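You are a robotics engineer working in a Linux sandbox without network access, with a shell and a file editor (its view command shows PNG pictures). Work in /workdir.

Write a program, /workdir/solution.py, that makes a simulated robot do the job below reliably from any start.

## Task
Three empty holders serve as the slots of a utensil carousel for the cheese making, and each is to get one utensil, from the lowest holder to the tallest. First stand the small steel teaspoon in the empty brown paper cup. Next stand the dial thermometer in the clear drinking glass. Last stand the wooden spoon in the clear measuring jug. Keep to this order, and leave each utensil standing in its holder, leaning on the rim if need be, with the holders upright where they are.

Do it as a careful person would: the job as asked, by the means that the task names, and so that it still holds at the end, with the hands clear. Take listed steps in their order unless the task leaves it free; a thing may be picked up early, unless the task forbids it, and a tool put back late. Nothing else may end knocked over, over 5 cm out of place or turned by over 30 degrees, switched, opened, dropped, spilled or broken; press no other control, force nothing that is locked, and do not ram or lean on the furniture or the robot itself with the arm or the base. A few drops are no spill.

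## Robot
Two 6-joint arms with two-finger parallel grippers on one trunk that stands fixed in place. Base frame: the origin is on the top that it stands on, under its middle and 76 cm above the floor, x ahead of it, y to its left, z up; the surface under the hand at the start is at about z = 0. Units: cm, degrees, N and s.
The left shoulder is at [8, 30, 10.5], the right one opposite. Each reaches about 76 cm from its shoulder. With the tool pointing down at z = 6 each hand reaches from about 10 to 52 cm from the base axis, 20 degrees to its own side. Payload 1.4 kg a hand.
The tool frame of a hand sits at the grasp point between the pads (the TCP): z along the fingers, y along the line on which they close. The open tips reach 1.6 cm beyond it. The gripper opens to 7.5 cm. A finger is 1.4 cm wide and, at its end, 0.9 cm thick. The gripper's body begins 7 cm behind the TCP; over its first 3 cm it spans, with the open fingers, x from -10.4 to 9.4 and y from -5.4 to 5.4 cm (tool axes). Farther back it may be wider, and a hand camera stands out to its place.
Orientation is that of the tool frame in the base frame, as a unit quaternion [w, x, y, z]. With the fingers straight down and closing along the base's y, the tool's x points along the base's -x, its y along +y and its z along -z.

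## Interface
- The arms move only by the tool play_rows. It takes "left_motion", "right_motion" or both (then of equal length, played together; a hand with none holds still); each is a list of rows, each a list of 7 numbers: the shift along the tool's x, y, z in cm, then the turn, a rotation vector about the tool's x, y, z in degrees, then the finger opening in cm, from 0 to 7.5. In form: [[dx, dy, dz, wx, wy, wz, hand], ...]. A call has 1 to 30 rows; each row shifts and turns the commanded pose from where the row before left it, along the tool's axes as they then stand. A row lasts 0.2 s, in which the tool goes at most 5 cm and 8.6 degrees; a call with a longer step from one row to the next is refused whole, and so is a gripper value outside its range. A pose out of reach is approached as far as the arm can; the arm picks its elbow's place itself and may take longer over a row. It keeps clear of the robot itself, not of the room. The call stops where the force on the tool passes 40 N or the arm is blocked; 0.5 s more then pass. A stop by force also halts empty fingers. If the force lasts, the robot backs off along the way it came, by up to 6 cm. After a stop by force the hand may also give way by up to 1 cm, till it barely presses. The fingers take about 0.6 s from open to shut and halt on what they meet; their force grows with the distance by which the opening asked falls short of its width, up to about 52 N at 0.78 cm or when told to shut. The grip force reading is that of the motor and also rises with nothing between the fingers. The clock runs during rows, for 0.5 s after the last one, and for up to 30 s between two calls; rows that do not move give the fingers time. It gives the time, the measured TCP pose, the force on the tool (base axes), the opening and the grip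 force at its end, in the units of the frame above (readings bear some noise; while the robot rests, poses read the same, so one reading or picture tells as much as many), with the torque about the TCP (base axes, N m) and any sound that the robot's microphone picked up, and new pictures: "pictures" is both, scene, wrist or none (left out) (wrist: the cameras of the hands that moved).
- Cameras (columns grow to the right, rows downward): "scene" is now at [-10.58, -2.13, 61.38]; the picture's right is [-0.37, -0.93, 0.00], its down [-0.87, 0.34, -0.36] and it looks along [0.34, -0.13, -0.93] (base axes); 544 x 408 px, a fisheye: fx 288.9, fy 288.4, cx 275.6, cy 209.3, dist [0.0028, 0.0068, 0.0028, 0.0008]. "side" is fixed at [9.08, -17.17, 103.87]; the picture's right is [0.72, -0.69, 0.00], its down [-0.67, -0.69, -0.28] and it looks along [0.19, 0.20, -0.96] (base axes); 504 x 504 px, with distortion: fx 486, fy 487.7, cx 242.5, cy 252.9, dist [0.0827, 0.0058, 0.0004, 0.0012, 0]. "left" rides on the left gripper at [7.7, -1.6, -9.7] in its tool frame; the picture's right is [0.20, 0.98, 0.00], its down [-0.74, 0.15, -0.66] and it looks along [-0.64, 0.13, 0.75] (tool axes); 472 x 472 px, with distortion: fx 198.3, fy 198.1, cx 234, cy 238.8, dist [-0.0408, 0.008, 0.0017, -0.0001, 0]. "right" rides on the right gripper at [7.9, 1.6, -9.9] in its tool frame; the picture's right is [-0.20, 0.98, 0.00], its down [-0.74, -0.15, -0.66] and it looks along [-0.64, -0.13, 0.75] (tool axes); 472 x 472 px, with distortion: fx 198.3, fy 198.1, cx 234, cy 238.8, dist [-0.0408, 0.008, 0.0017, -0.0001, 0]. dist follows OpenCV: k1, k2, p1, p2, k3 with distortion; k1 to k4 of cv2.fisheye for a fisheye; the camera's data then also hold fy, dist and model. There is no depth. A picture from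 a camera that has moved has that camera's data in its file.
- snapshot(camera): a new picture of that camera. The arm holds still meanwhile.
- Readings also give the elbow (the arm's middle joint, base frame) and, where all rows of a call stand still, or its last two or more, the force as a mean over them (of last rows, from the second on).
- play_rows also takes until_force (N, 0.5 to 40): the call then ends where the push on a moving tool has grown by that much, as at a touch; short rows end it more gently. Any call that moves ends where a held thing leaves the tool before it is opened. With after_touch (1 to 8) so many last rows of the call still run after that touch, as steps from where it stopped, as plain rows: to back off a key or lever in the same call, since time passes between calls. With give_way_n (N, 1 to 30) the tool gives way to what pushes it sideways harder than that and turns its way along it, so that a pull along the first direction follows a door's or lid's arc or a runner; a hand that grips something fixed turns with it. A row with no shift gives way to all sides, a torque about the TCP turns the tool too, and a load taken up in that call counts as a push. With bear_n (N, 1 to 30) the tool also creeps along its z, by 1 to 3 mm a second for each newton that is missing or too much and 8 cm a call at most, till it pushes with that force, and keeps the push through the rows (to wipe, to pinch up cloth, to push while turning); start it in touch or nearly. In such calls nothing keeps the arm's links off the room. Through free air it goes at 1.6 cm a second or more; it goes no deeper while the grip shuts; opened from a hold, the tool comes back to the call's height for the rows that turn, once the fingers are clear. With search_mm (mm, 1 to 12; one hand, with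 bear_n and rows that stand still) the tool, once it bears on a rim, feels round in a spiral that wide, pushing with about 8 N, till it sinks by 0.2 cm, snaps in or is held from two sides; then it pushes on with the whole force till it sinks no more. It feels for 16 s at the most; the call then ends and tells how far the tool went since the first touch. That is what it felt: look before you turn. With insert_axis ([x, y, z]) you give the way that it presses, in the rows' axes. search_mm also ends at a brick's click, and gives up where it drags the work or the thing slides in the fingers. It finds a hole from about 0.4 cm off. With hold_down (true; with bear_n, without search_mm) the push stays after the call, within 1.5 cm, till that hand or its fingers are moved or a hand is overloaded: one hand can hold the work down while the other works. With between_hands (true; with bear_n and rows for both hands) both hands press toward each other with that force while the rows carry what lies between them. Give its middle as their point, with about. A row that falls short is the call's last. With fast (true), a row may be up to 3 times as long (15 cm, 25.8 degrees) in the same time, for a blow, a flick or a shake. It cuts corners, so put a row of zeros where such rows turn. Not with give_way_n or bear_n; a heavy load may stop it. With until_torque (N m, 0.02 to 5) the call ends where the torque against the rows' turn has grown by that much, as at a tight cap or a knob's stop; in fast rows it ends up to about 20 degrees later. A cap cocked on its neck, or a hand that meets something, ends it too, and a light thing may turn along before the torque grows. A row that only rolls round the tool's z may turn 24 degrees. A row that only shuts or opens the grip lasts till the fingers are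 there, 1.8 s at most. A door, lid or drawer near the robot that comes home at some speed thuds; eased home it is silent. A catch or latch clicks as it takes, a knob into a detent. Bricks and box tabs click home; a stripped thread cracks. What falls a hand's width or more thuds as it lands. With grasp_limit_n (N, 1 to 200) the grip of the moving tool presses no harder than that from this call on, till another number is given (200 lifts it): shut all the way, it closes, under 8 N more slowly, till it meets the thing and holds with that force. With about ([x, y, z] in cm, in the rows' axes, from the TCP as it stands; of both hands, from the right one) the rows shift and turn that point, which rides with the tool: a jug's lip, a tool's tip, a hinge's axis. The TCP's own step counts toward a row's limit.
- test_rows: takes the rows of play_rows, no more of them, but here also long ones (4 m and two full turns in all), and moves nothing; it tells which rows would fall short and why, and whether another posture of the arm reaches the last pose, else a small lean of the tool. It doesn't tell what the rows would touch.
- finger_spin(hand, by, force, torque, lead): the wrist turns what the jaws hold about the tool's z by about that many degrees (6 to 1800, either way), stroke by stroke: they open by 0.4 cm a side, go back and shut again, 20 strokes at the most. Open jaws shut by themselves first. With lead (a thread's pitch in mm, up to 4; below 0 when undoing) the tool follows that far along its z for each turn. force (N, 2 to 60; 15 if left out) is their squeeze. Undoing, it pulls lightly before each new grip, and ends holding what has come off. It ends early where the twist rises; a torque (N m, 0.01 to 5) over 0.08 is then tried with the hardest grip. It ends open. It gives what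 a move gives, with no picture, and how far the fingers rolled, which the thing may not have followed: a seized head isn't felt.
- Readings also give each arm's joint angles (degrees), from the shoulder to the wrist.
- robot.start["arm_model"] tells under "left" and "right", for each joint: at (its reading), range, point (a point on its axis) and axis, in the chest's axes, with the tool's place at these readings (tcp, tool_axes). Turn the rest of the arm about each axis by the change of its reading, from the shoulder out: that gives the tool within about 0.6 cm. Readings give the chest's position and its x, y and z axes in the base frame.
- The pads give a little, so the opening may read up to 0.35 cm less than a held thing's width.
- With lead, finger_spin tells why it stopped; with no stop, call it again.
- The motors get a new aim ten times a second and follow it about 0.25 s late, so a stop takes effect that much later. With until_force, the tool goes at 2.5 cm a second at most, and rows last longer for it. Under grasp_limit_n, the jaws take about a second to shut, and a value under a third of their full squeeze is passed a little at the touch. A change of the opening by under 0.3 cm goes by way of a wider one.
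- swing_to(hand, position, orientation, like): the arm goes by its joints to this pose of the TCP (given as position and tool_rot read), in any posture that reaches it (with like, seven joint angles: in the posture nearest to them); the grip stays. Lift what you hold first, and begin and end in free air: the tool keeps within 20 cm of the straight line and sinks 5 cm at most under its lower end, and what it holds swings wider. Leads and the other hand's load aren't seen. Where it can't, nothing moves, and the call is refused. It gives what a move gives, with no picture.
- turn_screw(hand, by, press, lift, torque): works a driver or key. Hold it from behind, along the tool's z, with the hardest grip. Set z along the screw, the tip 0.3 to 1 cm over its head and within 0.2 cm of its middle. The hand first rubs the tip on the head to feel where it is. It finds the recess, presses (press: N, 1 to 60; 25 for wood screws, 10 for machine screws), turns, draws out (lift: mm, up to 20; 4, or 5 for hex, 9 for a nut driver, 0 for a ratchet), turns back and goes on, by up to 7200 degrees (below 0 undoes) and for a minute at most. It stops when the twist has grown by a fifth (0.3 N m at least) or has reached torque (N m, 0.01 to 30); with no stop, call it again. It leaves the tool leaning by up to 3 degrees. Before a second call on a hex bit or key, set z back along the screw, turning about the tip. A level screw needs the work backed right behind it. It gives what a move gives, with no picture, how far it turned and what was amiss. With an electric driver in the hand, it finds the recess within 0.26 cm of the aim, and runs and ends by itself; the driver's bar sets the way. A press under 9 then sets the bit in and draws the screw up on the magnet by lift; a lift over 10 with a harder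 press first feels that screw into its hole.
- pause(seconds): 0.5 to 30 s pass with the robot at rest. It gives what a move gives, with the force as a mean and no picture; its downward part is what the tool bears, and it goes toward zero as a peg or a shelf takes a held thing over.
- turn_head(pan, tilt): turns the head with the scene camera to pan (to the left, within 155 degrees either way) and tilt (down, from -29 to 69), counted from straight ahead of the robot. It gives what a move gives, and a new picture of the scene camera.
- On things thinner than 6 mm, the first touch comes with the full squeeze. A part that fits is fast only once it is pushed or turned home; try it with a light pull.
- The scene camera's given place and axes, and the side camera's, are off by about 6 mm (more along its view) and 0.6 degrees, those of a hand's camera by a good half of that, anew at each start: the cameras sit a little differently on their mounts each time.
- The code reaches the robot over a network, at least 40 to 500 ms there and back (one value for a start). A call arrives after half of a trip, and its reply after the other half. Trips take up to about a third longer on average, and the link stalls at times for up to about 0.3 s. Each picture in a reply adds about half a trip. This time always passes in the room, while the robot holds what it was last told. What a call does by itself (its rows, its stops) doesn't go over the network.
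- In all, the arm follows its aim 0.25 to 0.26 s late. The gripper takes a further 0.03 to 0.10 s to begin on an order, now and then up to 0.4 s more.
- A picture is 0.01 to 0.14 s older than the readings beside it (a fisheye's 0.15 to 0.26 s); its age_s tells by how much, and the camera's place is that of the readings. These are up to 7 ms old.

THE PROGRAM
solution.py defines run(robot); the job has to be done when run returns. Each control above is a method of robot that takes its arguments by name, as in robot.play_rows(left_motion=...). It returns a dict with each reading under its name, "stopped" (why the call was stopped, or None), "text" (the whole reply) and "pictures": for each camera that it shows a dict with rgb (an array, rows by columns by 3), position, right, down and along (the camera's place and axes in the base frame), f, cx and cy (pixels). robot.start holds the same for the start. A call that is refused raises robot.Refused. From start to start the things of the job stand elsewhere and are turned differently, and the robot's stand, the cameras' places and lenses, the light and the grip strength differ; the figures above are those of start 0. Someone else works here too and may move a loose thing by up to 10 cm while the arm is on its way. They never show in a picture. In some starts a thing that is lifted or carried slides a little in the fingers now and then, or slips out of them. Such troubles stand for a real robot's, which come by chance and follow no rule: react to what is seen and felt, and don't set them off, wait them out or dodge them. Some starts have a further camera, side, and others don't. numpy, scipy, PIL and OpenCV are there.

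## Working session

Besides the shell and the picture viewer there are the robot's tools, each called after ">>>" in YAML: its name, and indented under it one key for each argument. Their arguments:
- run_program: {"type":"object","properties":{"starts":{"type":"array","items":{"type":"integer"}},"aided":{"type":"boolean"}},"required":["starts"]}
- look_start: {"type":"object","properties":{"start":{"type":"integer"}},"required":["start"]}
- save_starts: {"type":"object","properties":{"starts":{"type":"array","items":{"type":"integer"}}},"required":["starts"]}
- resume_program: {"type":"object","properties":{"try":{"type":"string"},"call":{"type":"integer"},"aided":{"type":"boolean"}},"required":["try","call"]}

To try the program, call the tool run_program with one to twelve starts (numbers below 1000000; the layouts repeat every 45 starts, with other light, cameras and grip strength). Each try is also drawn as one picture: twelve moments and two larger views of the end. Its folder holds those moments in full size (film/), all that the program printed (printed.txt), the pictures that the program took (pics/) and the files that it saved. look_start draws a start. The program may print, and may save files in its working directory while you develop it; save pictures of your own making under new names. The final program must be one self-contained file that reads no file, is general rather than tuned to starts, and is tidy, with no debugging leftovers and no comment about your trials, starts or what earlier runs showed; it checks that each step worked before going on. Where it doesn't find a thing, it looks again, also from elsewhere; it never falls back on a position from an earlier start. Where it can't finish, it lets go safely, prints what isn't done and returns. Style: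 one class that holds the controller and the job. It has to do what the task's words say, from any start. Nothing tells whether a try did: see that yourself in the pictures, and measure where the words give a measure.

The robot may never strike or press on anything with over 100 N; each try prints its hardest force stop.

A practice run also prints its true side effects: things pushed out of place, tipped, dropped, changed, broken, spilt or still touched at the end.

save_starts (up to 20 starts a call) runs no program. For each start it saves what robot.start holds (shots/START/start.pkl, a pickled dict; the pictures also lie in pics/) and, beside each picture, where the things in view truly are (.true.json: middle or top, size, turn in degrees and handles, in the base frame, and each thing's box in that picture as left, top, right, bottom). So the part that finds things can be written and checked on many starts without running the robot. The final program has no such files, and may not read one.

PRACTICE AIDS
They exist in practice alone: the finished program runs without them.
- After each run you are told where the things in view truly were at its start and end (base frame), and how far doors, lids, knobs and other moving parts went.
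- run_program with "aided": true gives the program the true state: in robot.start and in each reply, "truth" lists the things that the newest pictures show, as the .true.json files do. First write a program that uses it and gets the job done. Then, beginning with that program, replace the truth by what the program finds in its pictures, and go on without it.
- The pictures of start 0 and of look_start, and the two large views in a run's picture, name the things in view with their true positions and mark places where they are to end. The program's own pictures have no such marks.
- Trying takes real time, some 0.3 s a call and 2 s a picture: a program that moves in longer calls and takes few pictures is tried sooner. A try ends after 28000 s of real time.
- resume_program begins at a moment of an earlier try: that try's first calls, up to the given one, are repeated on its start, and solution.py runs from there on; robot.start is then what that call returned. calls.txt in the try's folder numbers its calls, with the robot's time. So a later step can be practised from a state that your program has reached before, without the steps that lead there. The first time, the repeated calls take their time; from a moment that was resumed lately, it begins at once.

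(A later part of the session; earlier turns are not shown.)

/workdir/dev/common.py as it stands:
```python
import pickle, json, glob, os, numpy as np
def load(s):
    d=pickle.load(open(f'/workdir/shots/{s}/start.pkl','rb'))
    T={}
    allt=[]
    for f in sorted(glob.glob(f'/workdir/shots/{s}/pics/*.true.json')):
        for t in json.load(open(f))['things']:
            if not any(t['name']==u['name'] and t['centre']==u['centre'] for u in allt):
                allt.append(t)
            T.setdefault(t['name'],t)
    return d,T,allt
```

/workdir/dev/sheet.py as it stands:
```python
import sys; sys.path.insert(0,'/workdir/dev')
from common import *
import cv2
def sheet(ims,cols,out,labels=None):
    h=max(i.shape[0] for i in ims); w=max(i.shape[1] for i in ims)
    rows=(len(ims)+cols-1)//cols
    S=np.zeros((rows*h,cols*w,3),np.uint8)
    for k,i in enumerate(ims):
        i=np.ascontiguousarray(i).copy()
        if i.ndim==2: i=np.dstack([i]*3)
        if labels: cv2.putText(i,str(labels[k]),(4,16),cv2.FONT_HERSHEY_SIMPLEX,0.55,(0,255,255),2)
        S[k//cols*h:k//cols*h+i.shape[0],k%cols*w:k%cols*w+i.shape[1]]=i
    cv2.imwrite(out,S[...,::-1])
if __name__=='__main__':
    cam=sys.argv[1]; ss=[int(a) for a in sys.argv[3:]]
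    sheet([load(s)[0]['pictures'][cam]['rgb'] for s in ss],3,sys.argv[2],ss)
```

View /workdir/view/a.png

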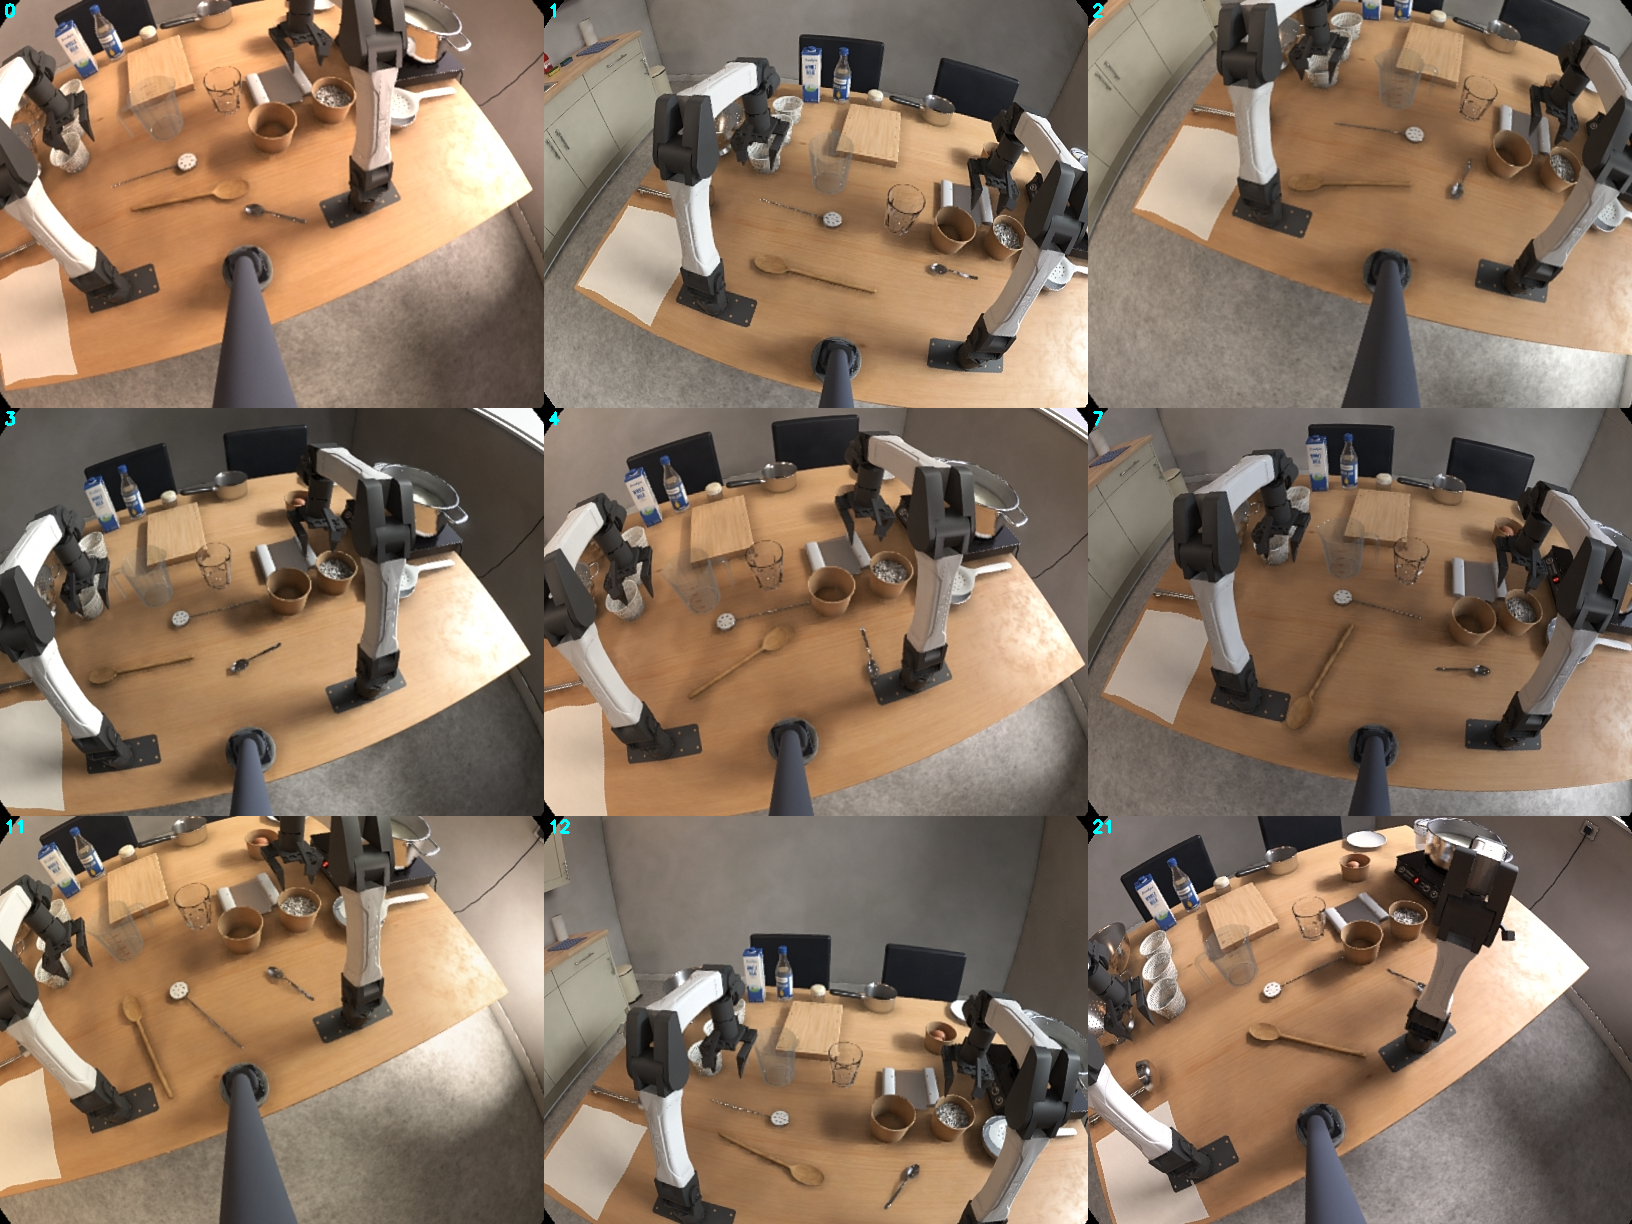

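View /workdir/view/b.png

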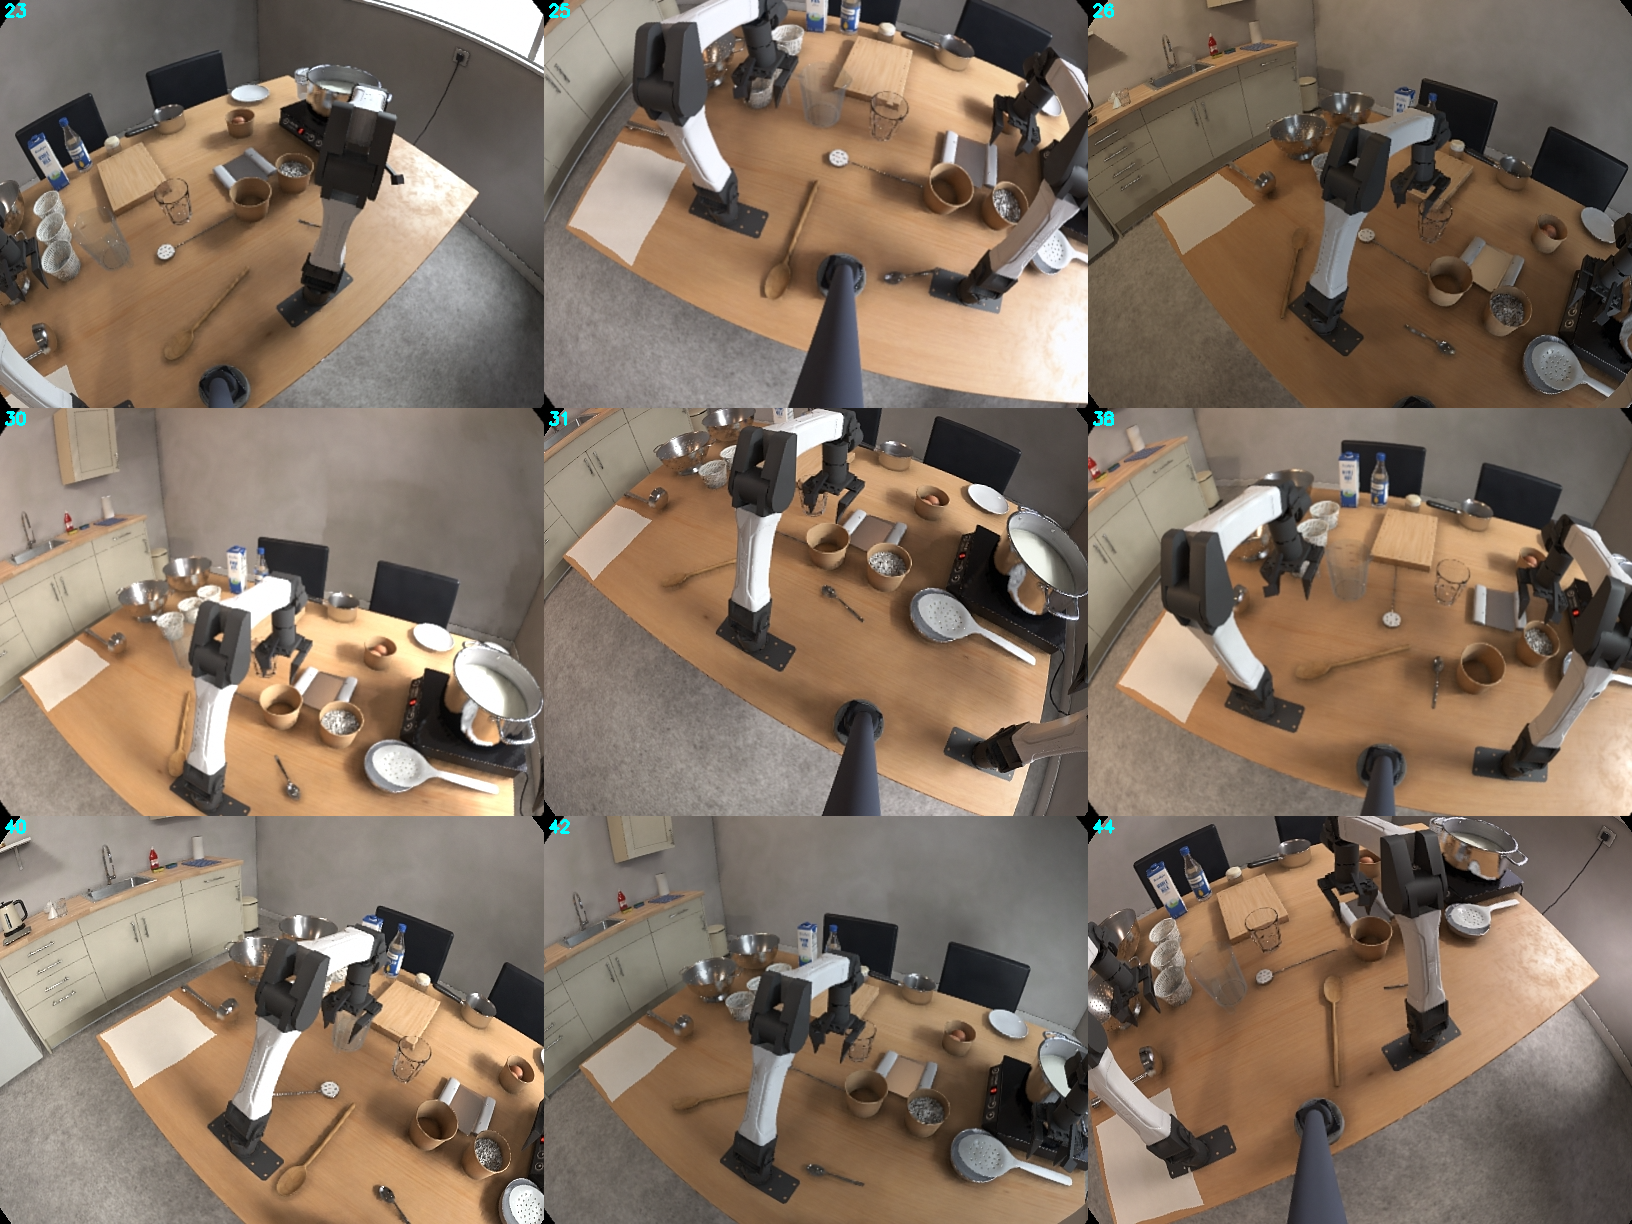

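View /workdir/view/c.png

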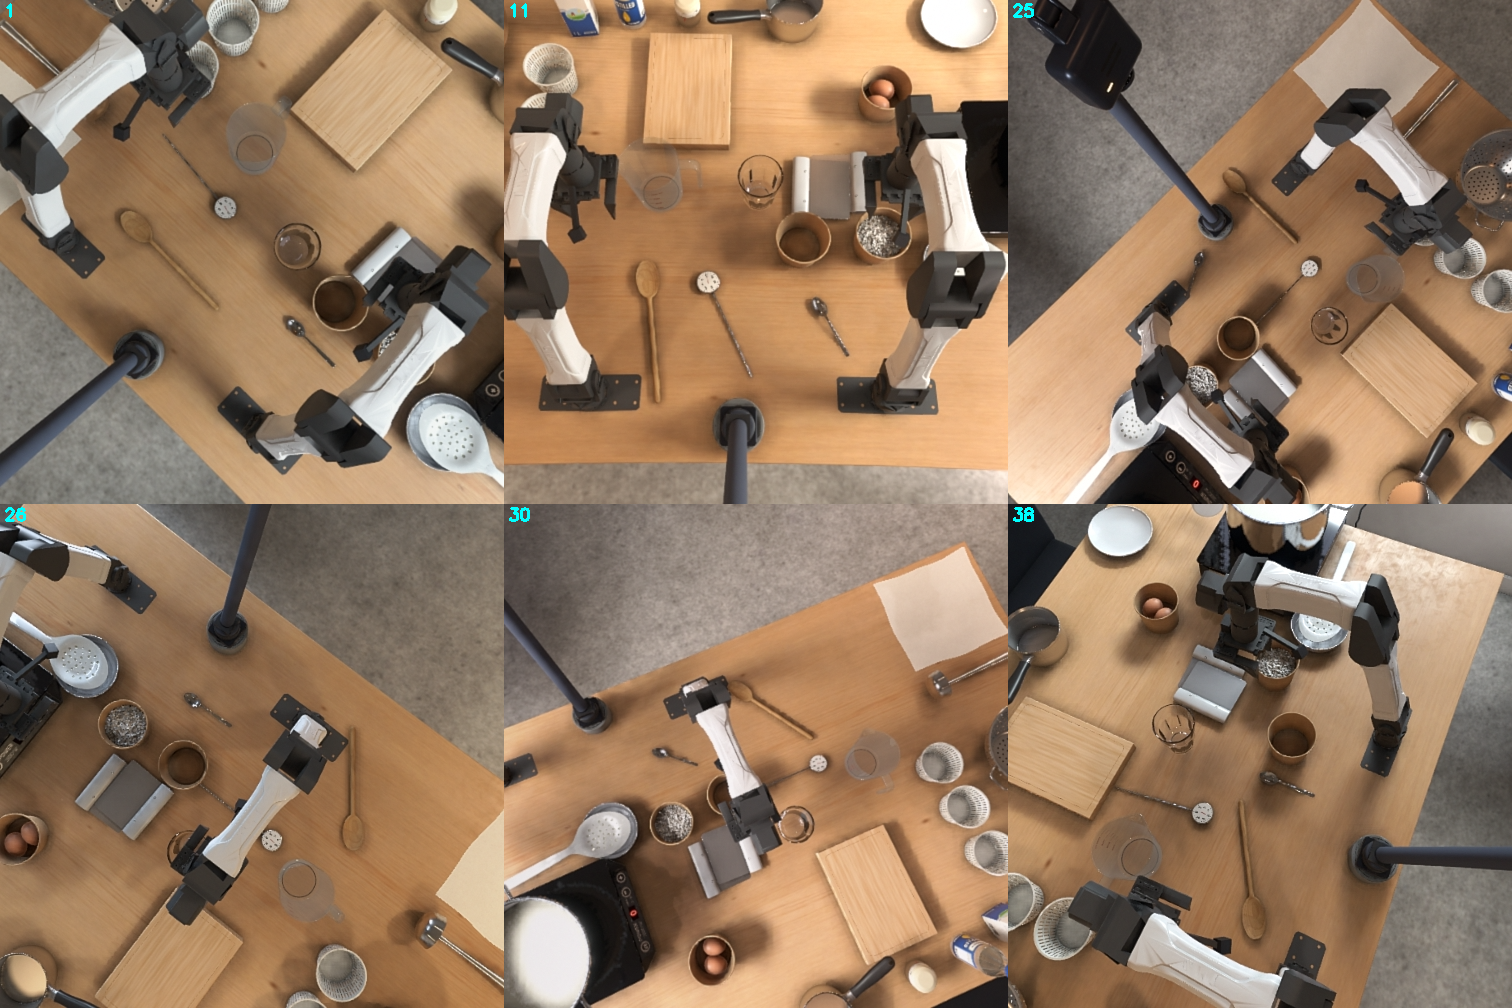

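```bash
cd /workdir; cat > dev/geo.py <<'E'
import numpy as np, cv2
from scipy.spatial.transform import Rotation as Rot
def project(pic,P):
    P=np.asarray(P,float)
    d=P-pic['position']
    x=d@pic['right']; y=d@pic['down']; z=d@pic['along']
    k=pic['dist']
    if pic['model']=='fisheye':
        r=np.hypot(x,y)+1e-9; t=np.arctan2(r,z); t2=t*t
        s=t*(1+t2*(k[0]+t2*(k[1]+t2*(k[2]+t2*k[3]))))/r
        u,v=x*s,y*s
    else:
        z=np.maximum(z,1e-3)
        a,b=x/z,y/z; r2=np.minimum(a*a+b*b,6)
        s=1+r2*(k[0]+r2*(k[1]+r2*k[4]))
        u=a*s+2*k[2]*a*b+k[3]*(r2+2*a*a); v=b*s+k[2]*(r2+2*b*b)+2*k[3]*a*b
    return np.stack([pic['f']*u+pic['cx'],pic['fy']*v+pic['cy']],-1)
def patch(pic,c,yaw,L,W,res,z):
    e=np.array([np.cos(yaw),np.sin(yaw),0]); n=np.array([-e[1],e[0],0])
    a=np.arange(-L/2,L/2,res); b=np.arange(W/2,-W/2,-res)
    P=np.array([c[0],c[1],z])+a[None,:,None]*e+b[:,None,None]*n
    uv=project(pic,P).astype(np.float32)
    return cv2.remap(pic['rgb'],uv[...,0],uv[...,1],cv2.INTER_CUBIC)
E
cat > dev/v1.py <<'E'
from sheet import *; from geo import *
ims=[]
for s in [0,3,7,11,38]:
    d,T,A=load(s)
    for n in ['teaspoon','dial thermometer','wooden spoon']:
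        t=T[n]
        for cam in ['scene','side']:
            pass
    for cam in ['scene','side']:
        for n in ['teaspoon','dial thermometer','wooden spoon']:
            t=T[n]
            ims.append(patch(d['pictures'][cam],t['centre'],np.radians(t['yaw']),36,9,0.07,0.6))
sheet(ims,3,'/workdir/view/a.png')
ims=[]
for s in [0,3,7,11,38,12]:
    d,T,A=load(s)
    for cam in ['scene','side']:
        for n in ['paper cup','drinking glass','measuring jug']:
            uv=project(d['pictures'][cam],T[n]['centre'])
            im=cv2.getRectSubPix(d['pictures'][cam]['rgb'],(90,90),tuple(map(float,uv)))
            ims.append(cv2.resize(im,None,fx=3,fy=3,interpolation=cv2.INTER_CUBIC))
sheet(ims,6,'/workdir/view/b.png')
E
cd dev; python3 v1.py
```

```text
(no output)
```

View /workdir/view/a.png

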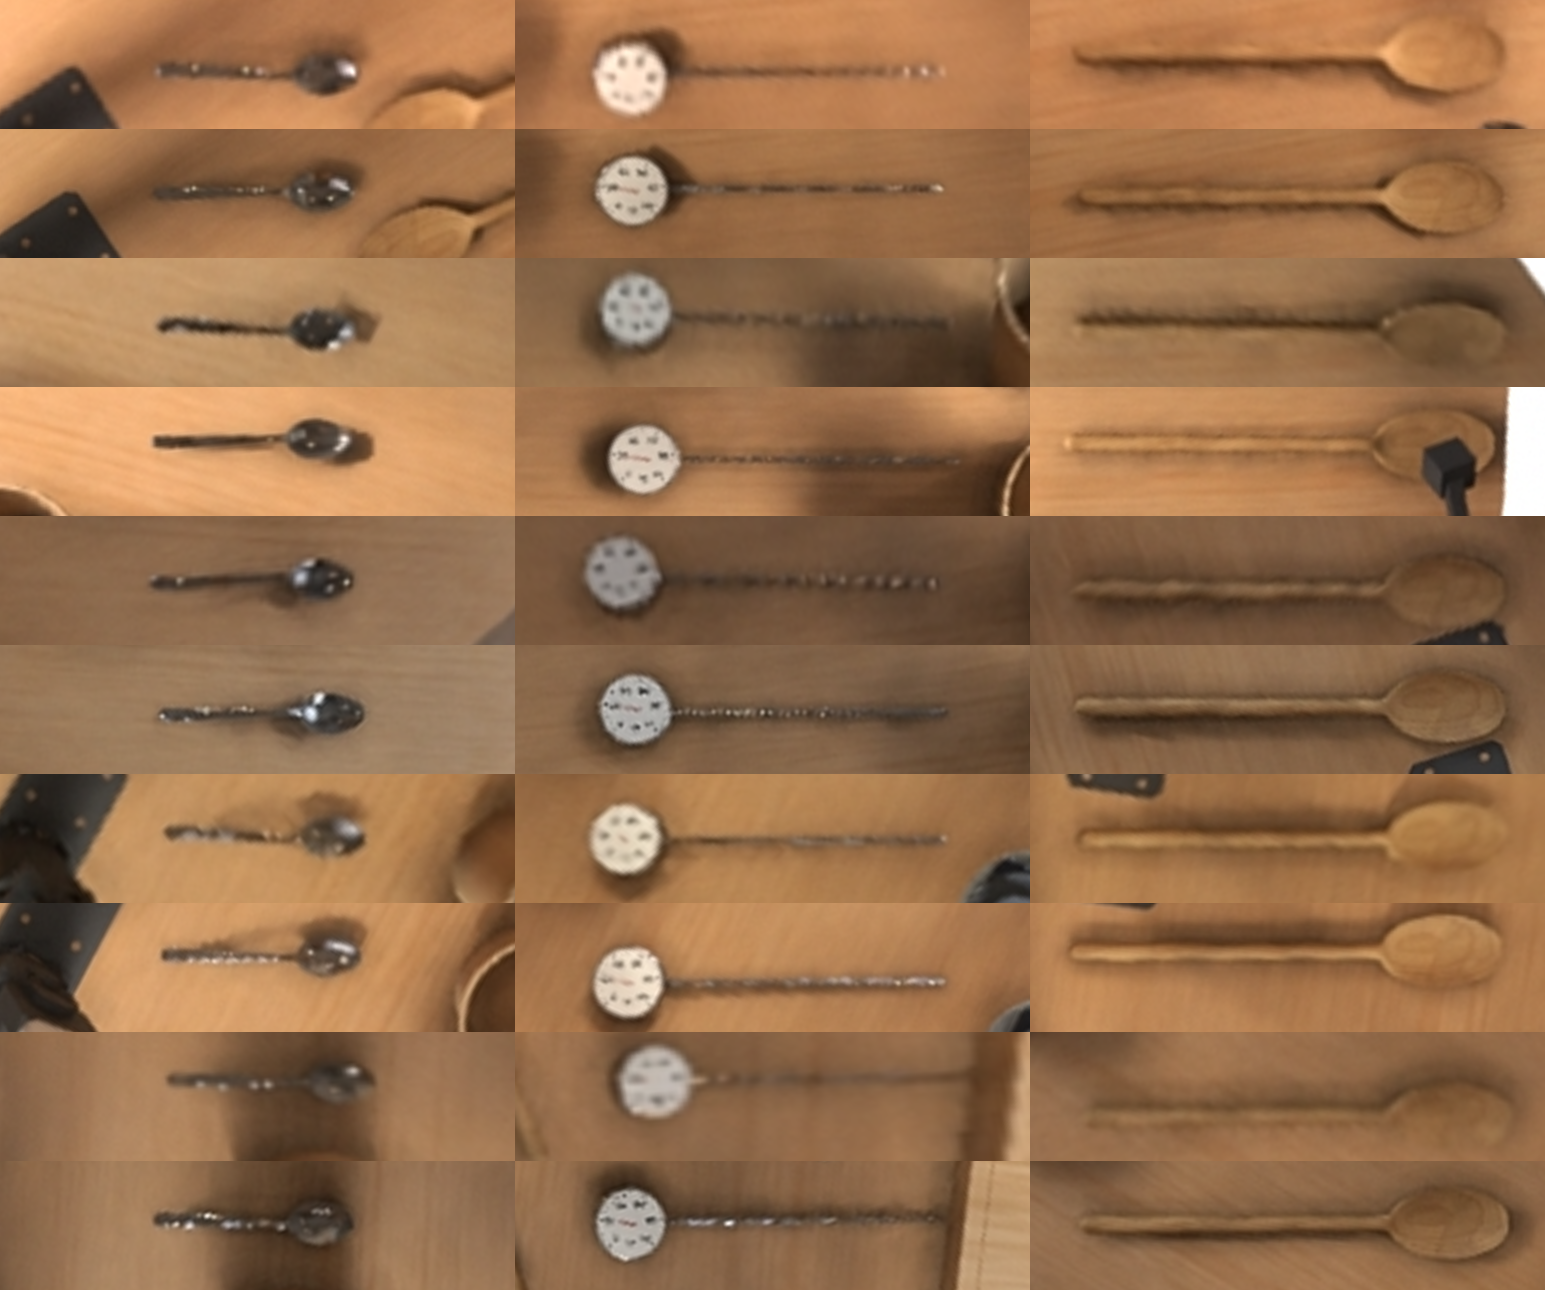

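View /workdir/view/b.png

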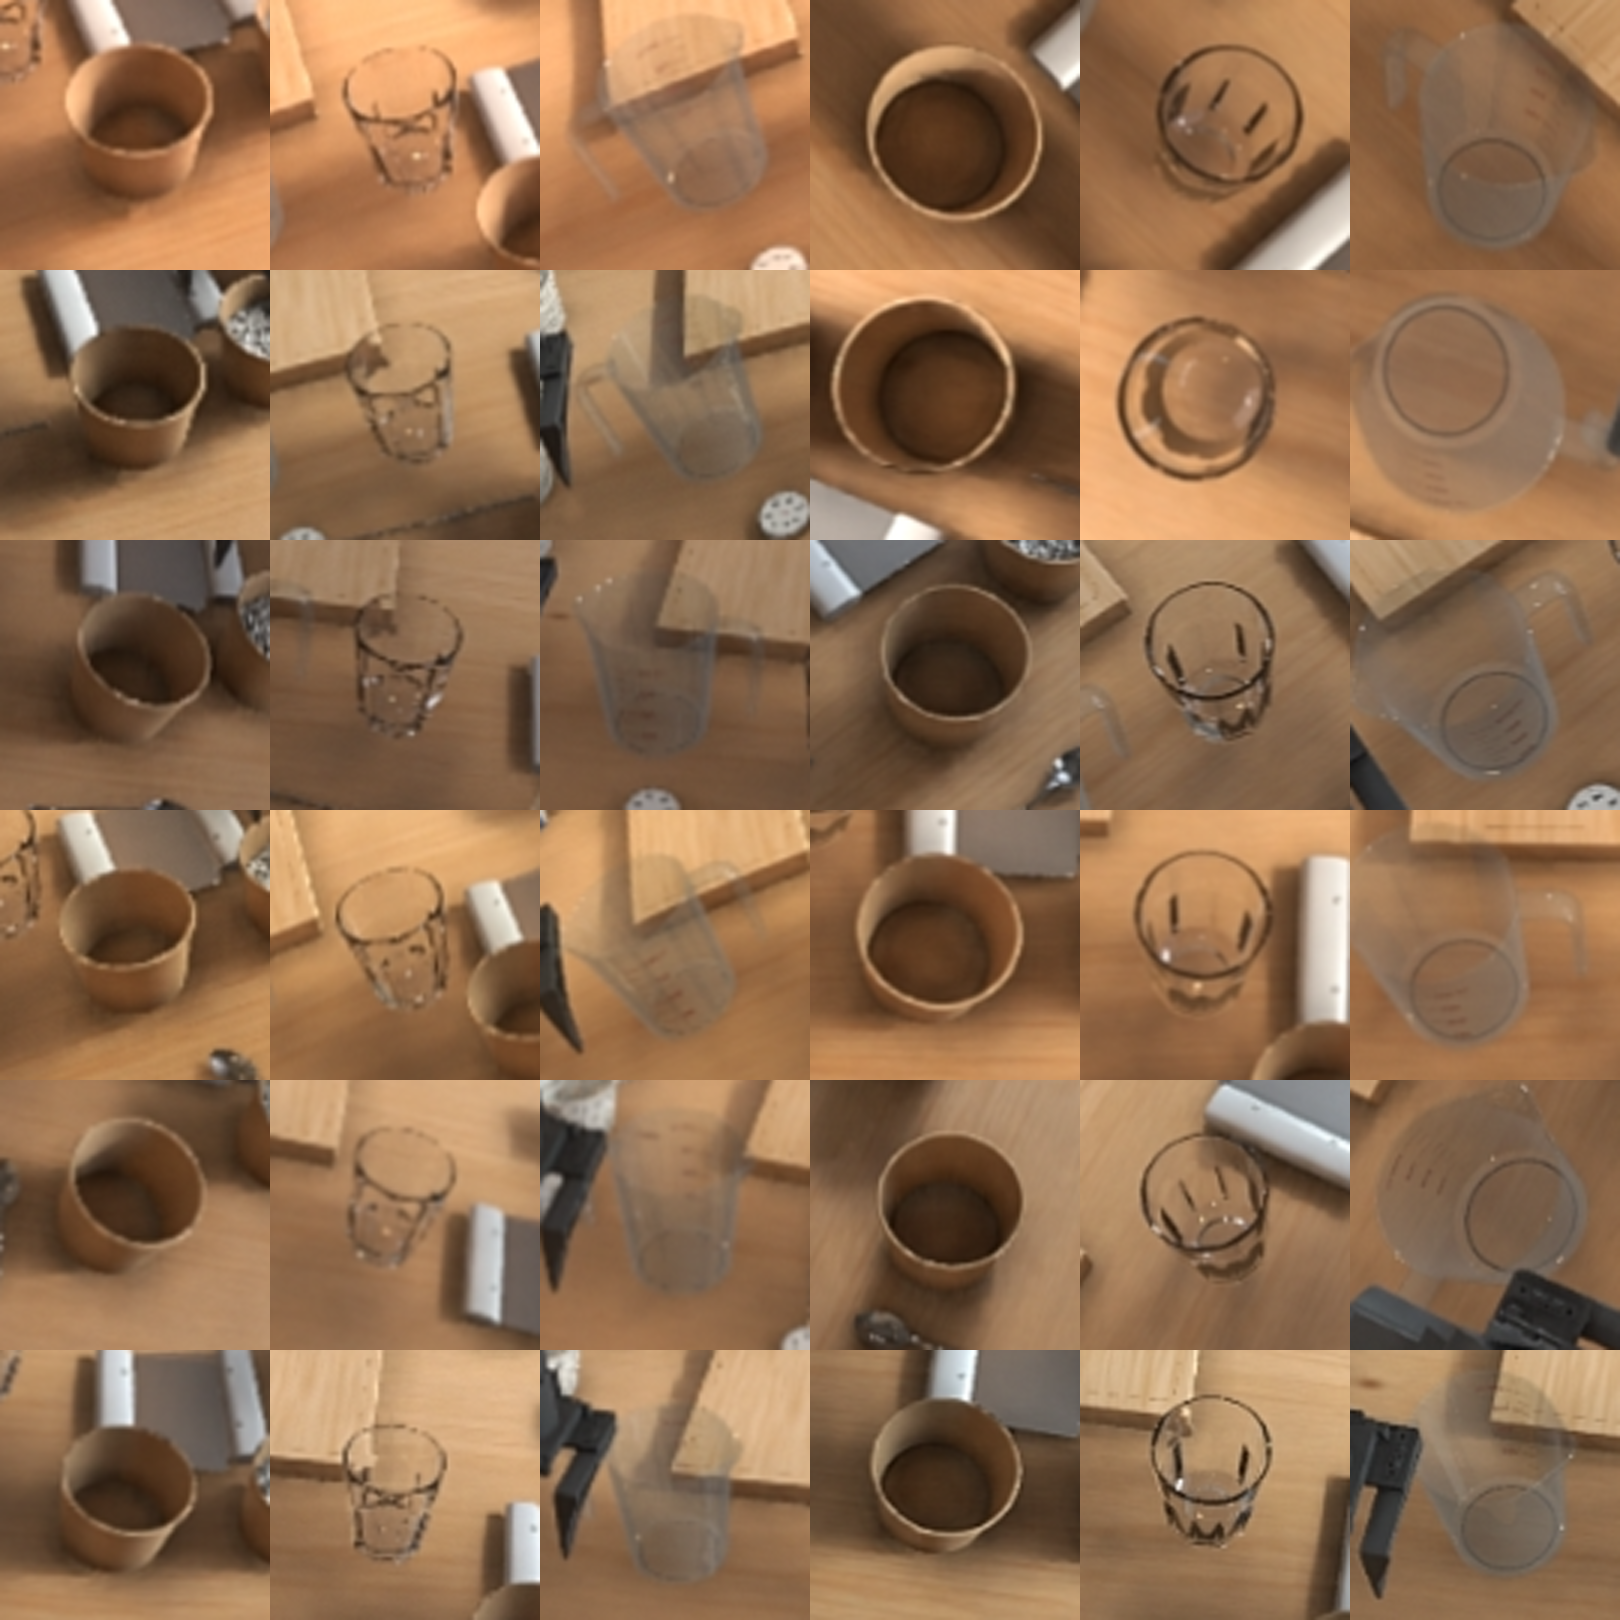

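```bash
cd /workdir; cat > dev/kin.py <<'E'
import numpy as np
from scipy.spatial.transform import Rotation as Rot
def qmat(q): return Rot.from_quat([q[1],q[2],q[3],q[0]]).as_matrix()
class Arm:
    def __init__(s,start,hand):
        m=start['arm_model'][hand]
        k=[0,1,3,4,5,6]
        s.at=np.array(m['at'])[k]; s.rng=np.array(m['range'])[k]
        s.pt=np.array(m['point'])[k]+start['chest position']; s.ax=np.array(m['axis'])[k]
        s.ax/=np.linalg.norm(s.ax,axis=1)[:,None]
        s.tcp=np.array(m['tcp'])+start['chest position']; s.R0=Rot.from_matrix(np.array(m['tool_axes']).T).as_matrix()
    def fk(s,q):
        R=np.eye(3); t=np.zeros(3)
        for i in range(6):
            Ri=Rot.from_rotvec(s.ax[i]*np.radians(q[i]-s.at[i])).as_matrix()
            t=t+R@(s.pt[i]-Ri@s.pt[i]); R=R@Ri
        return R@s.tcp+t,R@s.R0
E
cd dev; python3 -c "
from common import *; from kin import *
np.set_printoptions(precision=3,suppress=True)
for s in [0,13,17,21,30]:
    d,T,A=load(s)
    for h in ['left','right']:
        a=Arm(d,h)
        p,R=a.fk([0,0,0,0,90,0])
        print(s,h,a.at,p,R.round(3).tolist())
        p,R=a.fk([0,24.9,72.5,82.6,90,0]); print('    ',p)
print(d['arm_model'])
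"
cat > ../solution.py <<'E'
import numpy as np, pickle
from scipy.spatial.transform import Rotation as Rot
np.set_printoptions(precision=2,suppress=True)
def qmat(q): return Rot.from_quat([q[1],q[2],q[3],q[0]]).as_matrix()
def run(robot):
    log=[]
    def show(tag,r,h):
        log.append((tag,r))
        print(tag,r['clock'],r['stopped'],r[h+'_position'],r[h+'_tool_rot'],r[h+'_joint angles'],r[h+'_contact_force'],r[h+'_grip_width'])
    for h in ['right','left']:
        for i in range(2):
            show('zero',robot.play_rows(**{h+'_motion':[[0,0,0,0,0,0,7.5]]*2}),h)
        show('up',robot.play_rows(**{h+'_motion':[[0,0,-3,0,0,0,7.5]]*5}),h)
        for i in range(3):
            show('small up',robot.play_rows(**{h+'_motion':[[0,0,-0.3,0,0,0,7.5]]}),h)
        for i in range(3):
            show('small down',robot.play_rows(**{h+'_motion':[[0,0,0.3,0,0,0,7.5]]}),h)
        for i in range(3):
            show('small side',robot.play_rows(**{h+'_motion':[[0,0.3,0,0,0,0,7.5]]}),h)
    r=robot.turn_head(pan=0,tilt=55); log.append(('head',r)); print(r['text'])
    cur={h:(np.array(r[h+'_position']),qmat(r[h+'_tool_rot'])) for h in ['left','right']}
    def go(h,p,R,g,pics='both'):
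        p0,R0=cur[h]
        rv=Rot.from_matrix(R0.T@R).as_rotvec(degrees=True)
        n=int(max(np.linalg.norm(p-p0)/2.5,np.linalg.norm(rv)/6))+1
        rows=[];Rk=R0
        for k in range(n):
            rows.append(list(Rk.T@(p-p0)/n)+list(rv/n)+[g]); Rk=Rk@Rot.from_rotvec(rv/n,degrees=True).as_matrix()
        print(robot.test_rows(**{h+'_motion':rows})['text'][:300])
        r=robot.play_rows(**{h+'_motion':rows},pictures=pics); cur[h]=(np.array(p,float),R)
        show('go %s'%p,r,h)
        print('   err',np.array(r[h+'_position'])-p,Rot.from_matrix(qmat(r[h+'_tool_rot'])@R.T).as_rotvec(degrees=True))
        log.append(('side',robot.snapshot(camera='side')))
    D=np.diag([-1.,1,-1])
    def Z(a): return Rot.from_euler('z',a,degrees=True).as_matrix()
    def Y(a): return Rot.from_euler('y',a,degrees=True).as_matrix()
    go('right',np.array([25,-5,22.]),Z(55)@D,7.5)
    go('right',np.array([25,5,35.]),Z(70)@Y(-80)@D,7.5)
    go('right',np.array([25,5,35.]),Z(70)@Y(-80)@D@Z(90),7.5)
    go('right',np.array([25,5,35.]),Z(70)@Y(-80)@D@Z(90),0)
    go('right',np.array([25,5,35.]),Z(70)@Y(-80)@D,0)
    go('right',np.array([25,5,35.]),Z(70)@Y(-80)@D@Z(-90),0)
    go('right',np.array([25,5,35.]),Z(70)@Y(-80)@D@Z(-90),3.5)
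    pickle.dump(log,open('log.pkl','wb'))
E
```

```text
0 left [ 0.22 24.91 72.54 82.33 89.71  0.47] [ 6.393 30.012 85.449] [[1.0, -0.0, 0.0], [0.0, 1.0, -0.0], [-0.0, 0.0, 1.0]]
     [39.772 30.01  13.22 ]
0 right [ 0.18 24.79 72.86 82.15 89.74  0.54] [  6.398 -29.992  85.438] [[1.0, 0.0, 0.0], [-0.0, 1.0, -0.0], [-0.0, 0.0, 1.0]]
     [ 39.77  -29.993  13.223]
13 left [ 0.33  4.   99.08 76.79 89.71  0.6 ] [ 6.382 29.994 85.433] [[1.0, 0.0, 0.0], [-0.0, 1.0, -0.0], [-0.0, 0.0, 1.0]]
     [39.778 29.992 13.215]
13 right [ 0.22 24.86 72.82 81.91 89.73  0.47] [  6.393 -30.014  85.434] [[1.0, -0.0, -0.0], [0.0, 1.0, -0.0], [0.0, 0.0, 1.0]]
     [ 39.772 -30.015  13.215]
17 left [12.13 24.57 72.69 82.61 89.85 11.82] [ 6.403 30.012 85.443] [[1.0, 0.0, -0.0], [-0.0, 1.0, -0.0], [0.0, 0.0, 1.0]]
     [39.779 30.013 13.222]
17 right [ 0.22 24.89 72.73 82.09 89.77  0.45] [  6.398 -29.99   85.45 ] [[1.0, 0.0, 0.0], [-0.0, 1.0, 0.0], [-0.0, -0.0, 1.0]]
     [ 39.782 -29.991  13.216]
21 left [ 0.23 24.56 75.76 79.33 89.76  0.52] [ 6.404 29.999 85.443] [[1.0, 0.0, -0.0], [-0.0, 1.0, 0.0], [0.0, -0.0, 1.0]]
     [39.796 29.996 13.231]
21 right [-57.11   1.69 101.6   76.67  90.41 -56.87] [  6.403 -29.997  85.437] [[1.0, -0.0, -0.0], [0.0, 1.0, 0.0], [0.0, -0.0, 1.0]]
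     [ 39.796 -29.995  13.232]
30 left [ 0.23 24.88 72.87 82.   89.69  0.45] [ 6.359 30.013 85.412] [[1.0, 0.0, -0.0], [-0.0, 1.0, -0.0], [0.0, 0.0, 1.0]]
     [39.767 30.011 13.198]
30 right [-36.07   0.57 102.81  76.27  90.04 -36.39] [  6.38  -29.987  85.412] [[1.0, 0.0, 0.0], [-0.0, 1.0, 0.0], [-0.0, -0.0, 1.0]]
     [ 39.763 -29.988  13.196]
{'left': {'at': [0.23, 24.88, 0.0, 72.87, 82.0, 89.69, 0.45], 'range': [[-148.0, 173.0], [-88.0, 118.0], [0.0, 0.0], [2.0, 175.0], [-88.0, 88.0], [2.0, 178.0], [-118.0, 118.0]], 'point': [[6.0, 30.0, -4.09], [8.0, 29.99, 0.0], [8.0, 29.99, 0.0], [19.1, 29.94, 23.95], [44.19, 29.84, 26.6], [48.17, 29.83, 19.21], [44.24, 29.83, 15.67]], 'axis': [[0.0, 0.0, -1.0], [0.0041, 1.0, 0.0], [0.0, 0.0, 0.0], [0.0041, 1.0, 0.0], [0.0041, 1.0, 0.0], [1.0, -0.0041, 0.0044], [-0.0044, 0.0055, 1.0]], 'slides': [False, False, False, False, False, False, False], 'tcp': [39.9, 29.74, 2.55], 'tool_axes': [[-1.0, -0.0039, -0.0044], [-0.0038, 1.0, -0.0055], [0.0044, -0.0055, -1.0]]}, 'right': {'at': [-36.07, 0.57, 0.0, 102.81, 76.27, 90.04, -36.39], 'range': [[-148.0, 173.0], [-88.0, 118.0], [0.0, 0.0], [2.0, 175.0], [-88.0, 88.0], [2.0, 178.0], [-118.0, 118.0]], 'point': [[6.0, -30.0, -4.09], [7.62, -31.18, 0.0], [7.62, -31.18, 0.0], [7.83, -31.33, 26.4], [28.22, -46.18, 26.57], [31.45, -48.53, 19.19], [28.27, -46.22, 15.64]], 'axis': [[0.0, 0.0, 1.0], [0.5888, 0.8083, 0.0], [0.0, 0.0, 0.0], [0.5888, 0.8083, 0.0], [0.5888, 0.8083, 0.0], [-0.8083, 0.5887, -0.0061], [0.0045, -0.0041, -1.0]], 'slides': [False, False, False, False, False, False, False], 'tcp': [23.93, -46.3, 2.52], 'tool_axes': [[-1.0, -0.0056, -0.0045], [-0.0056, 1.0, -0.0041], [0.0045, -0.0041, -1.0]]}}
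```

>>> run_program:
  starts: [0]

```text
start 0: the program ran to its end; ended at 41 s after 46 calls; force stops 0; side effects: none; picture: runs/004_start0/film.png
truly, at the start (base frame, cm): teaspoon middle [10.0, -9.9, 0.7], turned 56.0 degrees; paper cup middle [29.7, -16.7, 4.0], turned 24.0 degrees; dial thermometer middle [31.9, 15.3, 0.6], turned 85.0 degrees; drinking glass middle [45.0, -9.2, 5.6], turned -170.0 degrees; wooden spoon middle [21.4, 8.0, 0.8], turned -100.0 degrees; measuring jug middle [45.1, 10.3, 7.3], turned 98.0 degrees; paper cup of salt middle [33.1, -34.7, 4.0], turned 10.0 degrees; dough scraper middle [47.7, -27.4, 0.6], turned 90.0 degrees; ricotta basket middle [47.0, 38.5, 3.6], turned -90.0 degrees; dough scraper middle [46.1, -23.2, 0.9], turned -93.0 degrees; ricotta basket middle [60.0, 39.0, 3.6], turned -73.0 degrees; hob plus button middle [40.6, -52.7, 3.8], slid to -0.0 (shut 0.0, open 0.2); hob minus button middle [44.6, -52.7, 3.8], slid to -0.0 (shut 0.0, open 0.2); steel dish middle [27.7, -51.5, 1.6], turned -90.0 degrees; ladle middle [26.5, 62.0, 4.4], turned -88.0 degrees; hob power button middle [59.0, -52.7, 3.8], slid to -0.0 (shut 0.0, open 0.2)
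truly, at the end (base frame, cm): teaspoon middle [10.0, -9.9, 0.7], turned 56.0 degrees; paper cup middle [29.7, -16.7, 4.0], turned 24.0 degrees; dial thermometer middle [31.9, 15.3, 0.6], turned 85.0 degrees; drinking glass middle [45.0, -9.2, 5.6], turned -170.0 degrees; wooden spoon middle [21.4, 8.0, 0.8], turned -100.0 degrees; measuring jug middle [45.1, 10.3, 7.3], turned 98.0 degrees; ricotta basket middle [47.0, 38.5, 3.6], turned -90.0 degrees; ricotta basket middle [60.0, 39.0, 3.6], turned -73.0 degrees; ladle middle [26.5, 62.0, 4.4], turned -88.0 degrees; dough scraper middle [46.1, -23.2, 0.9], turned -93.0 degrees; colander middle [52.0, 60.0, 6.3], turned -70.0 degrees; dough scraper middle [47.7, -27.4, 0.6], turned 90.0 degrees; paper cup of salt middle [33.1, -34.7, 4.0], turned 10.0 degrees; ricotta basket middle [73.0, 39.5, 3.6], turned -56.0 degrees; wooden board middle [71.0, 8.0, 1.5], turned -90.0 degrees; egg middle [66.1, -36.5, 3.3], turned 23.0 degrees
truly, parts that move: hob plus button slides from 0 (shut) to 2 (open) mm: -0 at the start, -0 to -0 on the way, -0 at the end; hob minus button slides from 0 (shut) to 2 (open) mm: -0 at the start, -0 to -0 on the way, -0 at the end; hob power button slides from 0 (shut) to 2 (open) mm: -0 at the start, -0 to -0 on the way, -0 at the end
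 21.0
left_position: [39.69, 30.58, 14.95]
left_tool_rot: [0.003, -0.004, 1.0, -0.002]
left_contact_force: [3.4, -0.6, 0.8]
left_ft_torque: [0.03, 0.03, 0.04]
left_grip_width: 7.47
left_grip_force: 0.0
left_joint angles: [-1.1, 25.0, 0.0, 68.3, 86.4, 89.7, -0.6]
left_elbow: [19.23, 30.14, 34.46]
right_position: [39.67, -28.95, 15.03]
right_tool_rot: [0.005, 0.001, 1.0, 0.003]
right_contact_force: [0.4, 0.4, 0.2]
right_ft_torque: [-0.02, 0.03, 0.02]
right_grip_width: 7.5
right_grip_force: 0.0
right_joint angles: [1.4, 24.7, 0.0, 68.5, 86.2, 89.7, 1.5]
right_elbow: [18.89, -29.7, 34.53]
chest position: [-0.01, 0.01, 10.51]
chest axes: [[1.0, 0.0, 0.0], [0.0, 1.0, 0.0], [0.0, 0.0, 1.0]]
head pan, tilt: [0.0, 54.9]
right hand would fall short: row 4, 6, 7, 8, 9, 10, 11, 12 (row 4: joint 4 at its end (1 is at the shoulder); short by 1.3 cm and 2.0 degrees; no clear posture reaches the last pose from here; it does with the tool turned by [12.0, -9.0, 0.0] degrees about the base axes)
go [25. -5. 22.] 22.5 None [35.58, -21.85, 16.83] [0.006, -0.137, 0.991, 0.003] [15.3, 17.8, 0.0, 73.9, 87.5, 89.7, -0.4] [3.2, 0.8, 1.6] 7.5
   err [ 10.58 -16.85  -5.17] [  0.63  -0.46 -39.26]
every row is in reach
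go [25.  5. 35.] 26.2 None [41.6, -14.26, 29.92] [0.621, -0.201, 0.739, 0.168] [19.5, -24.0, 0.0, 119.1, 5.0, 79.2, -2.0] [2.2, 0.9, 2.2] 7.5
   err [ 16.6  -19.26  -5.08] [ -0.    -0.1  -39.63]
every row is in reach
go [25.  5. 35.] 30.2 None [41.62, -14.2, 29.89] [0.321, 0.377, 0.664, 0.56] [8.8, -23.3, 0.0, 128.8, -5.1, 68.5, 85.9] [2.6, 0.0, 2.6] 7.5
   err [ 16.62 -19.2   -5.11] [  0.18  -0.46 -39.37]
every row is in reach
go [25.  5. 35.] 31.7 None [41.65, -14.21, 29.94] [0.321, 0.377, 0.663, 0.561] [8.8, -23.3, 0.0, 128.9, -5.5, 68.5, 86.2] [1.1, -0.2, 1.2] 0.0
   err [ 16.65 -19.21  -5.06] [  0.34  -0.48 -39.38]
every row is in reach
go [25.  5. 35.] 35.6 None [41.68, -14.11, 30.1] [0.624, -0.202, 0.734, 0.175] [19.3, -23.9, 0.0, 119.3, 4.1, 78.4, -1.6] [-1.1, -0.6, -2.5] 0.0
   err [ 16.68 -19.11  -4.9 ] [  0.82  -0.31 -38.99]
every row is in reach
go [25.  5. 35.] 39.5 None [41.59, -14.14, 29.93] [-0.562, 0.664, -0.378, 0.318] [30.3, -27.6, 0.0, 131.3, -4.1, 89.4, -90.0] [2.2, 1.0, 2.1] 0.0
   err [ 16.59 -19.14  -5.07] [  0.41  -0.15 -39.18]
every row is in reach
go [25.  5. 35.] 40.8 None [41.59, -14.25, 29.82] [-0.561, 0.663, -0.378, 0.319] [30.1, -27.7, 0.0, 131.5, -4.2, 89.3, -90.0] [1.1, 0.8, 1.2] 3.5
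   err [ 16.59 -19.25  -5.18] [  0.38  -0.23 -39.32]
```

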